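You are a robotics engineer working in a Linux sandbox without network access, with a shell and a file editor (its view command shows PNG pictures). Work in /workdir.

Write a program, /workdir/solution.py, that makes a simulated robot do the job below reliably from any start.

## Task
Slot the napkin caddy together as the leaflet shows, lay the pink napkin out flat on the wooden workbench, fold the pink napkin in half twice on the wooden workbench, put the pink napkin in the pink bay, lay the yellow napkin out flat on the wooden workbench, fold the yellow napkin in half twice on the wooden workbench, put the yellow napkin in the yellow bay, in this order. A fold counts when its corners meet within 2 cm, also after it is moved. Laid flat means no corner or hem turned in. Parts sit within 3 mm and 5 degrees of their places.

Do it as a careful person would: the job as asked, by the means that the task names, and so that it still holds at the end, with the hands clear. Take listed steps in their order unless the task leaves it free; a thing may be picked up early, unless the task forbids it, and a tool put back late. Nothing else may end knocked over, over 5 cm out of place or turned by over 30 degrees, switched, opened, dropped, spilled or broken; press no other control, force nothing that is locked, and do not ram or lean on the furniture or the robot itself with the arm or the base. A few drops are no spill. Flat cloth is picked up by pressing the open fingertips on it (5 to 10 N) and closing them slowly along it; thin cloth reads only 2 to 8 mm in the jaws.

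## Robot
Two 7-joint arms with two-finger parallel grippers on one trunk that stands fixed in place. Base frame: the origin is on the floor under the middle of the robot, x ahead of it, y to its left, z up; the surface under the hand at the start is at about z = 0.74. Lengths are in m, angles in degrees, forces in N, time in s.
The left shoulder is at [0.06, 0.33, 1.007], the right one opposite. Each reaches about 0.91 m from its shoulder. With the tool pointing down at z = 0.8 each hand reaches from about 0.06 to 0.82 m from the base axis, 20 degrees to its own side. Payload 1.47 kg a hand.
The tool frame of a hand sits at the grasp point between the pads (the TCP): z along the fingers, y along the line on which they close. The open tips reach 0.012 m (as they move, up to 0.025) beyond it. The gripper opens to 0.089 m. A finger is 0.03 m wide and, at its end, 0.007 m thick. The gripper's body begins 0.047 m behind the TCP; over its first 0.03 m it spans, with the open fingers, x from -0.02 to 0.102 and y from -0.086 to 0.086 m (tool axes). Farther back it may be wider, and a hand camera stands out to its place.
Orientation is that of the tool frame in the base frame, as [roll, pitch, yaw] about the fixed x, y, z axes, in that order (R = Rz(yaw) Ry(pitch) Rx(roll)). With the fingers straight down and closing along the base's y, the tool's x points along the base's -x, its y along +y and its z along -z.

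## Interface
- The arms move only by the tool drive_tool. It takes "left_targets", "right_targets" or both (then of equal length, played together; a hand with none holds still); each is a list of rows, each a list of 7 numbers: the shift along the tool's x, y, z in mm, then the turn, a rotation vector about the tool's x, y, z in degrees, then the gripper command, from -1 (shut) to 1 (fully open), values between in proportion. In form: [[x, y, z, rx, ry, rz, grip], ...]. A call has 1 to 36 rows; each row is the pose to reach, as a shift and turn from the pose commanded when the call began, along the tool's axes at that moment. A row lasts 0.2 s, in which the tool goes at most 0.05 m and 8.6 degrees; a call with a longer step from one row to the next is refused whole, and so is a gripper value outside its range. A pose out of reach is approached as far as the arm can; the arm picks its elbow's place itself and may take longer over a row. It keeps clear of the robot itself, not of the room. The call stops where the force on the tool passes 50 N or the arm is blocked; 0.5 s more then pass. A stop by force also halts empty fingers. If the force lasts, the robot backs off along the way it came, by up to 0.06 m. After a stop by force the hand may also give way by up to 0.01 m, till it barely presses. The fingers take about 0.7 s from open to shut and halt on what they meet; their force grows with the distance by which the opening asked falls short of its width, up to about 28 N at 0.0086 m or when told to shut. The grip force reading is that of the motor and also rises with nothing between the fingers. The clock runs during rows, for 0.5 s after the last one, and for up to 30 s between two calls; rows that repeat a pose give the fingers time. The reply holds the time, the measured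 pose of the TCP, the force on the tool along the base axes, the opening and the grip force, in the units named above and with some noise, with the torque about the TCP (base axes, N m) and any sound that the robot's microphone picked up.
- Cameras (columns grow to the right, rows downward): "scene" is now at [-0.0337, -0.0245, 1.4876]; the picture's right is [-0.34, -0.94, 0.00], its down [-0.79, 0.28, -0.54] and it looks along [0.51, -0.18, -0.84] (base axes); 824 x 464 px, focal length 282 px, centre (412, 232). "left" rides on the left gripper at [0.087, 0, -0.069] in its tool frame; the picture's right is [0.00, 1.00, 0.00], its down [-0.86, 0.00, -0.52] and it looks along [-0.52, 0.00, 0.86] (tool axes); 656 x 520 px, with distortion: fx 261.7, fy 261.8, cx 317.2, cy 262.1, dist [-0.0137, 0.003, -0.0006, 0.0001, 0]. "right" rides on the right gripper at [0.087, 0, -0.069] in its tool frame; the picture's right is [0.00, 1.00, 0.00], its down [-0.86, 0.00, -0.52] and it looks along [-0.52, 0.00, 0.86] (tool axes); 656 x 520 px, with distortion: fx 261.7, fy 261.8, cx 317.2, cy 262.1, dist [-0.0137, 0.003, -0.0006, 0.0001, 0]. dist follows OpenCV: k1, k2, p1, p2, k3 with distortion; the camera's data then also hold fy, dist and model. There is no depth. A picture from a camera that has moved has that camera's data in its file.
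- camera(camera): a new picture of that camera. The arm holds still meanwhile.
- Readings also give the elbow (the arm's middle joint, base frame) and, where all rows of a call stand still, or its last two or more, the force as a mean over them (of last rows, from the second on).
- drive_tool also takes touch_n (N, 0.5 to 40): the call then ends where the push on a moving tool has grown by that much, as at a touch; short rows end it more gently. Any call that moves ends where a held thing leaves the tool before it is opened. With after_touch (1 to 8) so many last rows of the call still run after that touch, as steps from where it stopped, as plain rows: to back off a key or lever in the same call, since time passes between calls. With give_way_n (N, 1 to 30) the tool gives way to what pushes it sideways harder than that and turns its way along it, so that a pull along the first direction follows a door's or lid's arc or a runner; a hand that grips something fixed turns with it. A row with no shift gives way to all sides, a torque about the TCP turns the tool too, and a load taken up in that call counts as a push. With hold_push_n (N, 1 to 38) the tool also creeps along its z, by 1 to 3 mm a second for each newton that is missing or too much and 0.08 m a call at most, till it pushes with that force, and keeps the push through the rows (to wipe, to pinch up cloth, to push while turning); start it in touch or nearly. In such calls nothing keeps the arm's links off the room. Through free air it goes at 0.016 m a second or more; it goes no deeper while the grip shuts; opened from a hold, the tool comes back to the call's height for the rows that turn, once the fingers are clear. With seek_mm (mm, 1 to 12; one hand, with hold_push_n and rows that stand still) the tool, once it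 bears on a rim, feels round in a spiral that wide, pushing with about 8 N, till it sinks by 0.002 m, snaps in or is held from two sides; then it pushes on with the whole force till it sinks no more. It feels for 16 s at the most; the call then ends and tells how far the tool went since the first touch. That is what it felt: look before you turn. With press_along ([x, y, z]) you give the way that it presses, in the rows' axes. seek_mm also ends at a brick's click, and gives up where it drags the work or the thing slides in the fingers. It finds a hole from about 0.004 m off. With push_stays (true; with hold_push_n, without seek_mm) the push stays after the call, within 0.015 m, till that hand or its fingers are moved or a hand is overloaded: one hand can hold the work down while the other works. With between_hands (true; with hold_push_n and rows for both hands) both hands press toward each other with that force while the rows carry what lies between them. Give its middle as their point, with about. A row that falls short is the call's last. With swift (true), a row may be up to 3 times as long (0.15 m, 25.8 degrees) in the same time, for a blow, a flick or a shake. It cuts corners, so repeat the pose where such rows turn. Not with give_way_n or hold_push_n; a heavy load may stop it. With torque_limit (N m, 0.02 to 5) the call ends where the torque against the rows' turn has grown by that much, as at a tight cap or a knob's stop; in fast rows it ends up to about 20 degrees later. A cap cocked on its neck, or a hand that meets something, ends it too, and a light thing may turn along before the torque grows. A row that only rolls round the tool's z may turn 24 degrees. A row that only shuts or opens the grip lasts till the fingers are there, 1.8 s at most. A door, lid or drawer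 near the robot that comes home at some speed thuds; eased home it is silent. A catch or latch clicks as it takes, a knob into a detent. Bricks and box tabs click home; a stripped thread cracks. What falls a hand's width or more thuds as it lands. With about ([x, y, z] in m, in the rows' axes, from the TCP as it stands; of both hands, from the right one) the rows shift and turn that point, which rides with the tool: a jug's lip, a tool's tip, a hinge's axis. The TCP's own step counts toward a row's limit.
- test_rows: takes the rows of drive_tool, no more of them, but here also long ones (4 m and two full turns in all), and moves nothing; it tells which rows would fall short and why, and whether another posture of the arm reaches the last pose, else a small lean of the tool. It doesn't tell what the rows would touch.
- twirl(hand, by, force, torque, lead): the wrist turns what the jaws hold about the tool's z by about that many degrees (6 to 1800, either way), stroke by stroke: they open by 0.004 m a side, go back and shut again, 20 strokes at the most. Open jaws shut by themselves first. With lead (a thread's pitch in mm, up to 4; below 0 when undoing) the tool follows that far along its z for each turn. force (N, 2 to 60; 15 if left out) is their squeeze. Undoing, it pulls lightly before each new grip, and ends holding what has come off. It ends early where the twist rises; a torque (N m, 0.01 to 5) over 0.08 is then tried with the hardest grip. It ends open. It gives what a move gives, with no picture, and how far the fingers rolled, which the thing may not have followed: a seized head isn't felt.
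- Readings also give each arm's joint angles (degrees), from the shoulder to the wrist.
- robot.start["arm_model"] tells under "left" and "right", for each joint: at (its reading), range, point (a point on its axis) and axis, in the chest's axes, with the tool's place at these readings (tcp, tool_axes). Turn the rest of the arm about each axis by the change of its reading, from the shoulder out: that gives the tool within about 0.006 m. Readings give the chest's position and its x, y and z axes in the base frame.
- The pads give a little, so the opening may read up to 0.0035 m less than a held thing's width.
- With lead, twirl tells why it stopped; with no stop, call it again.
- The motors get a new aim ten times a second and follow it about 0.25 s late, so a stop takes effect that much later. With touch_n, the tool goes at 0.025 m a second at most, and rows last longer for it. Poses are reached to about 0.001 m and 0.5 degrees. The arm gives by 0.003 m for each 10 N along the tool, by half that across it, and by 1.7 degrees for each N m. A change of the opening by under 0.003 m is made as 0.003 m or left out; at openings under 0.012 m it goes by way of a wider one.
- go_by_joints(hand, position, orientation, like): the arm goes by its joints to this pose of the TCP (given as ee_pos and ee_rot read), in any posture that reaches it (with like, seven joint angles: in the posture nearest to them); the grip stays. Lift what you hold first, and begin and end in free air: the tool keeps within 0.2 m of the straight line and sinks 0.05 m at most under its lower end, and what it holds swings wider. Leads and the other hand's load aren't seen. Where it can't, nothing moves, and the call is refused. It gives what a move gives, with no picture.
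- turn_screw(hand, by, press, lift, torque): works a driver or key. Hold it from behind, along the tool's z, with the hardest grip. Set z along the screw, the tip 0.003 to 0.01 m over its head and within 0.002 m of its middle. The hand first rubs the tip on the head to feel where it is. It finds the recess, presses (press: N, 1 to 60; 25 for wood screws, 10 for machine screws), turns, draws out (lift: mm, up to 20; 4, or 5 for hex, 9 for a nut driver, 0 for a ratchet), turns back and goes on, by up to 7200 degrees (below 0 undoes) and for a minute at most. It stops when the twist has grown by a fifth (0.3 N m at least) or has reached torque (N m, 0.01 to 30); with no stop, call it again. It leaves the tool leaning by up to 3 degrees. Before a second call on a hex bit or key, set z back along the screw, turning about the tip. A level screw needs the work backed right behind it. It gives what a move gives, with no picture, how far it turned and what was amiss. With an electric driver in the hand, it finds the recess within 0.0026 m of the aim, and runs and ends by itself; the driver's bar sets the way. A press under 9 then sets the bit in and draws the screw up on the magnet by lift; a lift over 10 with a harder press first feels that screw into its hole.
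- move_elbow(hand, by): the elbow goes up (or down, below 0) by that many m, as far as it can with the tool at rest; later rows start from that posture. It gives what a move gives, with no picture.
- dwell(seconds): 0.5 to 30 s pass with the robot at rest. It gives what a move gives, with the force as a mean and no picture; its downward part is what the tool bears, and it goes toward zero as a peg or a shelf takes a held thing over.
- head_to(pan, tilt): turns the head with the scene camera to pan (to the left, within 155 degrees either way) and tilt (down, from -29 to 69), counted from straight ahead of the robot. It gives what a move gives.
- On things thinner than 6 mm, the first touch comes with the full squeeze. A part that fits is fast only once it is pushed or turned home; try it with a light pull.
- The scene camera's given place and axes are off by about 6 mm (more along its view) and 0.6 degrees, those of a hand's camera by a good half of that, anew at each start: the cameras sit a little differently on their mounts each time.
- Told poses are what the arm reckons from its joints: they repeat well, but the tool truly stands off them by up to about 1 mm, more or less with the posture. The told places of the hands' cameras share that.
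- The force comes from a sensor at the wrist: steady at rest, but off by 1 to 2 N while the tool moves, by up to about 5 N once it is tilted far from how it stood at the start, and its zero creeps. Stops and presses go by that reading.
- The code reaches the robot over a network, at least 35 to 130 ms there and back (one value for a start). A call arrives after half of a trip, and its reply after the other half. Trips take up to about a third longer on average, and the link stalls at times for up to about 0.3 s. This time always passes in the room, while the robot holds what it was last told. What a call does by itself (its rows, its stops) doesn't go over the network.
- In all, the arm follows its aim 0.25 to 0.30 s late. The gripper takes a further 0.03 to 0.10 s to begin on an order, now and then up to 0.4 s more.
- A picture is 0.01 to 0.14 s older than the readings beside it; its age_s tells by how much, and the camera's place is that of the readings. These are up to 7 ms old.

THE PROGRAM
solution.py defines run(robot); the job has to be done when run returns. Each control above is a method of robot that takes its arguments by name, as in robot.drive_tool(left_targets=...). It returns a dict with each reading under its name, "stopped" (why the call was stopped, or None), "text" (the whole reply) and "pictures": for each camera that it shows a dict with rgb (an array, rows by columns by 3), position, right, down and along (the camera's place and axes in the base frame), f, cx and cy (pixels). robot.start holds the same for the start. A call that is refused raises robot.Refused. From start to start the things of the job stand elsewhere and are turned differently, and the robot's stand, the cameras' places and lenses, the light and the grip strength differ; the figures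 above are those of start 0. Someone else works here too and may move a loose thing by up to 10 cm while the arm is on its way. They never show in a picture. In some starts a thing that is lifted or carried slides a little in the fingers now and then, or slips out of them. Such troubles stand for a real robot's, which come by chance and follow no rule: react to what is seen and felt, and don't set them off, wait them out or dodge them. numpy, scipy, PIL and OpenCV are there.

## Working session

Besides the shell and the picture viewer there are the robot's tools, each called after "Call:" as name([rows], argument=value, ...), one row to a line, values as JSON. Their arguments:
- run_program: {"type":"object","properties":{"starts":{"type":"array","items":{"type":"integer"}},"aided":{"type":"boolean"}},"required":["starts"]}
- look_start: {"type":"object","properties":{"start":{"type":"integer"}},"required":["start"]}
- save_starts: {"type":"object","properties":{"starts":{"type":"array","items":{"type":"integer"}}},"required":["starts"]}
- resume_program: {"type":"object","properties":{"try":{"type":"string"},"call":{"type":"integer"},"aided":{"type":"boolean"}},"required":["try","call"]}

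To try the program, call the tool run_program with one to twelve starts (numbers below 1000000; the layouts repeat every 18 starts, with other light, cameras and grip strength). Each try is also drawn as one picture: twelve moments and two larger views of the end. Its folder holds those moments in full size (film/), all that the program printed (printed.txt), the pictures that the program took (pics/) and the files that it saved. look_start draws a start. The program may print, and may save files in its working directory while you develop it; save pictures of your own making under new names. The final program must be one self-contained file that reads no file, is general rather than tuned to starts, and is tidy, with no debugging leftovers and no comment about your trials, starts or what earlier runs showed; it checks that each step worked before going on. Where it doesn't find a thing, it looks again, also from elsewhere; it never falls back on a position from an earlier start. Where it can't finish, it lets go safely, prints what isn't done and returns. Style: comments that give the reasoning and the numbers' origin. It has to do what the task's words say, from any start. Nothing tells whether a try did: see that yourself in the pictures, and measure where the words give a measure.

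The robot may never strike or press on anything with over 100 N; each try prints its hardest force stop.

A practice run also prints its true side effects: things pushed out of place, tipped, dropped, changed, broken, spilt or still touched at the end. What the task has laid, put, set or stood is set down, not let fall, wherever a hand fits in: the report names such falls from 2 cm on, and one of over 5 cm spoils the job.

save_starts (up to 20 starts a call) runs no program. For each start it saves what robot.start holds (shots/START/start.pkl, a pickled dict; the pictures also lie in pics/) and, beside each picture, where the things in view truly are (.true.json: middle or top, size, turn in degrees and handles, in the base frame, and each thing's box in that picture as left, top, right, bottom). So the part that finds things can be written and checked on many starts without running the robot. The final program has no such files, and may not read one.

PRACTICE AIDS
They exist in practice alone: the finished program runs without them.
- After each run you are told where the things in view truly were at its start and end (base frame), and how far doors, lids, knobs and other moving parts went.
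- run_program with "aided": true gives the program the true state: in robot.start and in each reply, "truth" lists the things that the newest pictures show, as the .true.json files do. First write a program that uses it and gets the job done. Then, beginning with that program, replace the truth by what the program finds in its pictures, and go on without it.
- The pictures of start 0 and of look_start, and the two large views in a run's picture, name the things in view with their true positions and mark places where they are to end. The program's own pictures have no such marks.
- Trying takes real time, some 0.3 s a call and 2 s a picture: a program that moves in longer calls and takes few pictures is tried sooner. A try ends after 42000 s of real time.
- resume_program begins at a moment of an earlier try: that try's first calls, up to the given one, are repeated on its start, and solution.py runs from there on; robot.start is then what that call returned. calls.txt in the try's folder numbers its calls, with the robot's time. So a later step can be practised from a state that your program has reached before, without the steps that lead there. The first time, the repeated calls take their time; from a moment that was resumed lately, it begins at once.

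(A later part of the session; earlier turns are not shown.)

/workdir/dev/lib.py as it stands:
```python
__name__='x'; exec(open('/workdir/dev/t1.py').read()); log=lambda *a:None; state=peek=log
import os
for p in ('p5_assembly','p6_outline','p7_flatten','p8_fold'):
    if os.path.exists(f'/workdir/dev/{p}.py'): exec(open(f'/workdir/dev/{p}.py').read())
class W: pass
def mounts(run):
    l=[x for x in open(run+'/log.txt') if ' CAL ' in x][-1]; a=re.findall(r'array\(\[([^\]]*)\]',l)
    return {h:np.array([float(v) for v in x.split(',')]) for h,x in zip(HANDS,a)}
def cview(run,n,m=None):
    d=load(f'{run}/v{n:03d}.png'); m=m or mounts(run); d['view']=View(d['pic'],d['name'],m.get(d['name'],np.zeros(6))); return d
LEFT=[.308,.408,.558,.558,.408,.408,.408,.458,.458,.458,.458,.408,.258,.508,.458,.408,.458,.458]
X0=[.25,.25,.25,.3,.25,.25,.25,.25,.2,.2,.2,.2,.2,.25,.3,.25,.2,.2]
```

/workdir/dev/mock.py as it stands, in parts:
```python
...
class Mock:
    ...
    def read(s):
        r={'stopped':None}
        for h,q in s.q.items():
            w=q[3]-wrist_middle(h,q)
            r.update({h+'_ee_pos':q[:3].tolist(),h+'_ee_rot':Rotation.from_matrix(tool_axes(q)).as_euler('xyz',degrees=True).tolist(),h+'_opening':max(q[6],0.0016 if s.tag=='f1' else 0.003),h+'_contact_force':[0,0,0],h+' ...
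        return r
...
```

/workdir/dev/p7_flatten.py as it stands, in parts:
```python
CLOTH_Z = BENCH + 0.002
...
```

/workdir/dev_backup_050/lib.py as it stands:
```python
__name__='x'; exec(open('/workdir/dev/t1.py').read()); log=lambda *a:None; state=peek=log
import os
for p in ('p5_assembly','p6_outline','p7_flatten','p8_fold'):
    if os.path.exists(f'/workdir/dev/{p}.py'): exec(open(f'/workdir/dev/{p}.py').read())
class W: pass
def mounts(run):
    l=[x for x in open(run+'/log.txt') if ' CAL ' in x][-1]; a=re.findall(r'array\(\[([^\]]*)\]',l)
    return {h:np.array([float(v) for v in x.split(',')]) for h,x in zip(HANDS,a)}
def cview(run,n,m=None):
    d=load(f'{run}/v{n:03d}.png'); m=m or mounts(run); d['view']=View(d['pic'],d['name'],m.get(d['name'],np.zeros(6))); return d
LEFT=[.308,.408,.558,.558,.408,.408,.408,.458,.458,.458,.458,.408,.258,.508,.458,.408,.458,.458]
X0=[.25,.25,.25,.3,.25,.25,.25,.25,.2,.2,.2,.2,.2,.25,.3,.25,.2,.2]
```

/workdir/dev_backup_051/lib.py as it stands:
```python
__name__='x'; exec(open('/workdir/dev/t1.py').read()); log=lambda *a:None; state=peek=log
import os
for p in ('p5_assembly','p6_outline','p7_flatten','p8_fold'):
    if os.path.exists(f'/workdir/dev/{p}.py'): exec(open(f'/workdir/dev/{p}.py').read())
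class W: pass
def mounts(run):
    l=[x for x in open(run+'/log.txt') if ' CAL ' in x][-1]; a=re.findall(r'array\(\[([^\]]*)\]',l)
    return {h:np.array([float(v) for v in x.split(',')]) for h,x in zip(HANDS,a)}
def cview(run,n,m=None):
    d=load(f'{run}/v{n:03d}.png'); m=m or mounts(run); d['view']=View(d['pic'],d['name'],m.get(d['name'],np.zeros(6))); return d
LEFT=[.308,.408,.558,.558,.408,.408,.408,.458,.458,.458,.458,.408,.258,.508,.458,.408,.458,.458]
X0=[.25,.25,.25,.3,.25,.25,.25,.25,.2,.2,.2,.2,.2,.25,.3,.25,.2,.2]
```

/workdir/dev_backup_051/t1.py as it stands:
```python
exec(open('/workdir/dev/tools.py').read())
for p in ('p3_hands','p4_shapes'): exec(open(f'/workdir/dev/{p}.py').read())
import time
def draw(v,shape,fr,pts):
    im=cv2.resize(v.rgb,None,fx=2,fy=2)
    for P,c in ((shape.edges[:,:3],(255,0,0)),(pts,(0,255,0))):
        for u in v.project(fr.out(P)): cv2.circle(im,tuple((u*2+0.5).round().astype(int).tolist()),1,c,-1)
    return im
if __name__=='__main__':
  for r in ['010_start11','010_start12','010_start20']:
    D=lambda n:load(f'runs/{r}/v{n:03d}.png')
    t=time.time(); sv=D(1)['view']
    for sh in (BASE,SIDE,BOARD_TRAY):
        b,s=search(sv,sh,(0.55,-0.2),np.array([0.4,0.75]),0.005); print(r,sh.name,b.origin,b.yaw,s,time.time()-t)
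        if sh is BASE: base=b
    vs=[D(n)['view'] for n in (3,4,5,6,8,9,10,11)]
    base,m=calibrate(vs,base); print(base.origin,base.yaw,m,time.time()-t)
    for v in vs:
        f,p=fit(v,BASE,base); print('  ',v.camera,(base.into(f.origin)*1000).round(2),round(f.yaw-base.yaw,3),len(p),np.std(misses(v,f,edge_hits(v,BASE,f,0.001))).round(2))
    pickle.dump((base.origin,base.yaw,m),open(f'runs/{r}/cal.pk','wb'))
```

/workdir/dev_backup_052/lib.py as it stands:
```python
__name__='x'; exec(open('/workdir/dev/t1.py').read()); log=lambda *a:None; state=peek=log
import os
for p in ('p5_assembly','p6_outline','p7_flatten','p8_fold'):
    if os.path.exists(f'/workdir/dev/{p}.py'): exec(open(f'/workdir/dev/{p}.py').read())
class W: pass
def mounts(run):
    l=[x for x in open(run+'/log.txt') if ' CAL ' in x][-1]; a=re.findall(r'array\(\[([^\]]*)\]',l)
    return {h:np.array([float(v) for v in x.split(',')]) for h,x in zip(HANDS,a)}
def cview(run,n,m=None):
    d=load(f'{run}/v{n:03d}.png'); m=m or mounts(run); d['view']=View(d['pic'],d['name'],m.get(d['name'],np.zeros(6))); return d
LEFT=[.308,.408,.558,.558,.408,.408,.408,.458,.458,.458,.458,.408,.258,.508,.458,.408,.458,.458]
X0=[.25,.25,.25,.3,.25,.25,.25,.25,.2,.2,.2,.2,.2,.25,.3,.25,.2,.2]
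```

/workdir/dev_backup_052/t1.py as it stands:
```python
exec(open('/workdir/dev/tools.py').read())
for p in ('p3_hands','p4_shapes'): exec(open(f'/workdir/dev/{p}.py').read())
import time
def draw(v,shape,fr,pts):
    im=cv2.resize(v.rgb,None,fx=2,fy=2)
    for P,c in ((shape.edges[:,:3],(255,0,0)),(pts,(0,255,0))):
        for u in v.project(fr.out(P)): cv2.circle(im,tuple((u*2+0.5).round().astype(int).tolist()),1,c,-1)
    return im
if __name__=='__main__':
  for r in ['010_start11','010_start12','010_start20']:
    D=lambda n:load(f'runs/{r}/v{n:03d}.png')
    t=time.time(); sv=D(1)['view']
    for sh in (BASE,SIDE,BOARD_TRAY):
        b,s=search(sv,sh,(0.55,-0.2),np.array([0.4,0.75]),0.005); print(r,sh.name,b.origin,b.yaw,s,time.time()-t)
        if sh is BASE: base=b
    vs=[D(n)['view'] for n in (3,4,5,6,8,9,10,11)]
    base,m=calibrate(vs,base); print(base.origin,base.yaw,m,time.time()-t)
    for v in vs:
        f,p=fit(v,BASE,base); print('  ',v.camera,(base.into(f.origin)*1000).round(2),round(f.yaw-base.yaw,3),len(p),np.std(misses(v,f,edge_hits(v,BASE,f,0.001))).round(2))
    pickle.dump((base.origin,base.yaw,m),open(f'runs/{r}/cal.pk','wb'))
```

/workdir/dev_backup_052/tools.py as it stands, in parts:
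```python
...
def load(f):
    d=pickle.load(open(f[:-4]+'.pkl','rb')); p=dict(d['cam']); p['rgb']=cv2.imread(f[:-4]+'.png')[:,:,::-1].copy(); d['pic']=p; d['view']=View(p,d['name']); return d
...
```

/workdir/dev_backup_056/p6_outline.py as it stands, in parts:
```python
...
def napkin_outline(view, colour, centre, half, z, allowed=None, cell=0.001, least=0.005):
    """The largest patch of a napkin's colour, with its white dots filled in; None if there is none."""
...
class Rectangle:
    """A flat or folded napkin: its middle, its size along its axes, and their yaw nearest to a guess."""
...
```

View /workdir/dev/v.png

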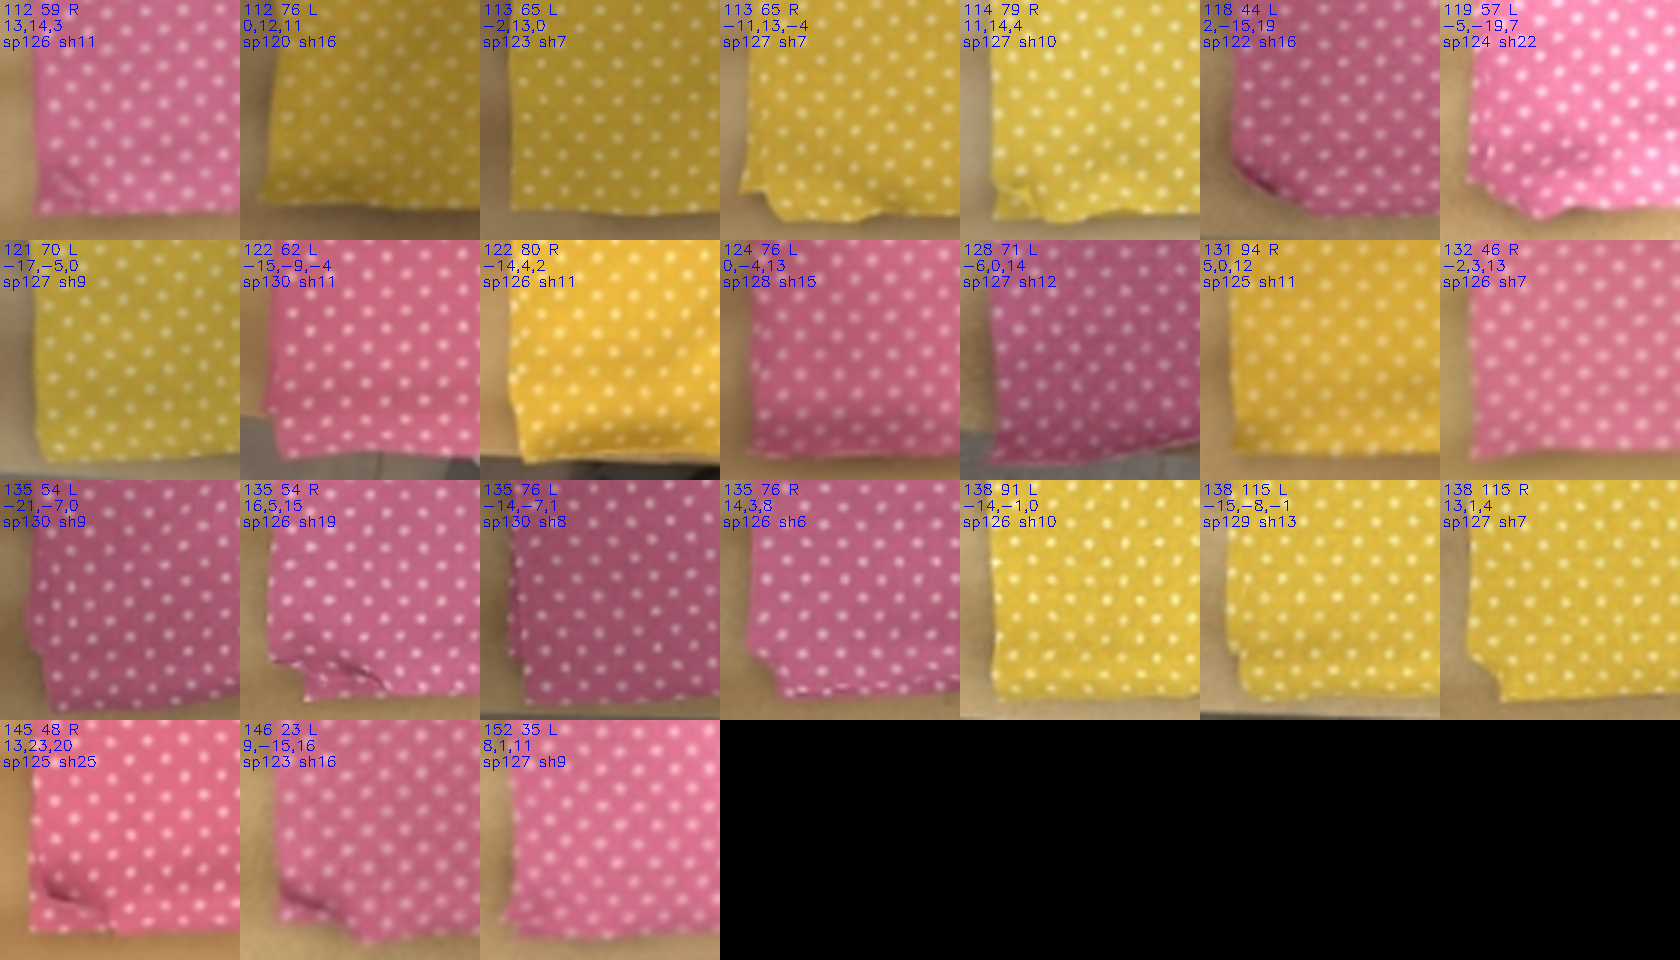

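```bash
cd /workdir; cat > dev/h12.py <<'E'
import sys,glob,pickle
exec(open('/workdir/dev/lib.py').read())
E=pickle.load(open('/workdir/dev/f1.pkl','rb')); R=[]
for e in E:
    v=cview(e['run'],e['flatpic'])['view']; m=e['flat'][:,:2].mean(0); o=napkin_outline(v,e['col'],m,0.3,CLOTH_Z,lambda t:np.abs(t.grid-m).max(2)<0.16); s=Rectangle(o,0)
    for k,side in enumerate((1,-1)):
        p=s.points[s.points[:,1]*side>0.09]; back=s.size[0]/2-p[:,0]; y=p[:,1]*side
        sel=(back>0.025)&(back<0.07); line=np.polyfit(back[sel],y[sel],1); fl=(y-np.polyval(line,back))[back<0.02].max()
        R.append((round(1000*(e['flat'][k,2]-0.741)),fl*1000))
R=np.array(R)
for lo,hi in ((-1,2),(3,5),(6,8),(9,11),(12,20)):
    x=R[(R[:,0]>=lo)&(R[:,0]<=hi),1]; print(lo,hi,len(x),np.percentile(x,[0,10,50,90,100]).round(1))
c=np.array([e['f2']-e['f2'][3] for e in E if 'f2' in e and e['run'][5:8]>='056' and np.linalg.norm(e['f2'][2]-e['f2'][3])<0.05 and not e['spoilt']])*1000; print(len(c),'ABC mean',c.mean(0)[:3].round(1).tolist(),'sd',c.std(0)[:3].round(1).tolist())
E
python3 dev/h12.py; python3 - <<'E'
import pickle,glob
last=None
for f in sorted(glob.glob('/workdir/runs/057_start152/v*.pkl')):
    d=pickle.load(open(f,'rb')); t=[x['centre'] for x in d['truth'] if x['name']=='caddy divider']
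    if t and t!=last: print(f[-8:],t); last=t
E
```

```text
-1 2 43 [-1.7 -0.8  0.5  2.1  3.7]
3 5 21 [-0.5 -0.5  0.6  2.2  2.7]
6 8 43 [-0.8 -0.   1.4  3.   3.7]
9 11 119 [-1.8  0.   1.8  3.8  5.1]
12 20 18 [-0.7  0.8  2.1  4.   4.6]
33 ABC mean [[9.9, -2.8, 5.0], [0.8, 0.9, 2.4], [10.8, -0.5, 9.0]] sd [[4.2, 3.6, 3.1], [6.0, 4.6, 2.5], [3.4, 4.5, 5.0]]
v001.pkl [[0.638, 0.029, 0.796]]
v040.pkl [[0.617, 0.025, 0.796]]
v043.pkl [[0.623, 0.025, 0.796]]
v046.pkl [[0.626, 0.024, 0.796]]
v059.pkl [[0.599, 0.025, 0.796]]
v060.pkl [[0.598, 0.021, 0.796]]
v061.pkl [[0.602, 0.02, 0.796]]
v062.pkl [[0.603, 0.021, 0.796]]
```

```bash
cd /workdir; ls; ls dev; wc -l dev/p*.py
```

```text
dev
dev_backup_050
dev_backup_051
dev_backup_052
dev_backup_054
dev_backup_056
pics
runs
shots
solution.py
start0
all0.png
all1.png
b1.py
b2.py
b9.sh
base0.py
bf.sh
build.sh
c1.py
c2.py
corners.py
ctrace.py
dbg.py
ed.py
evalc.py
exp1.py
exp10.py
exp11.py
exp12.py
exp13.py
exp2.py
exp3.py
exp4.py
exp45.py
exp5.py
exp55.py
exp57.py
exp6.py
exp7.py
exp8.py
exp9.py
f1.pkl
f1.py
f2.pkl
f2.py
f3.py
f4.py
f5.py
f6.py
f7.py
f8.py
f9.py
g1.py
g2.py
g3.py
g4.py
g5.py
g6.py
h1.py
h10.py
h11.py
h12.py
h2.py
h3.py
h4.py
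h5.py
h6.py
h7.py
h8.py
h9.py
lg.sh
lib.py
m1.py
m2.py
m3.py
m4.py
mock.py
mont.py
moved.py
multi.sh
old_p7.py
p1_core.py
p2_camera.py
p3_hands.py
p4_shapes.py
p5_assembly.py
p6_outline.py
p7_cloth.py
p7_flatten.py
p8_fold.py
p9_run.py
s052.txt
sh2.py
sheet.py
show.py
sum.py
t1.py
t2.py
t20.py
t3.py
t4.py
t5.py
t57.py
tools.py
uvw.py
v.png
v1.png
v2.png
xc.py
xlib.py
xr.py
zoomc.py
   175 dev/p1_core.py
   128 dev/p2_camera.py
    86 dev/p3_hands.py
   174 dev/p4_shapes.py
   360 dev/p5_assembly.py
   188 dev/p6_outline.py
   286 dev/p7_cloth.py
   463 dev/p7_flatten.py
   270 dev/p8_fold.py
    38 dev/p9_run.py
  2168 total
```

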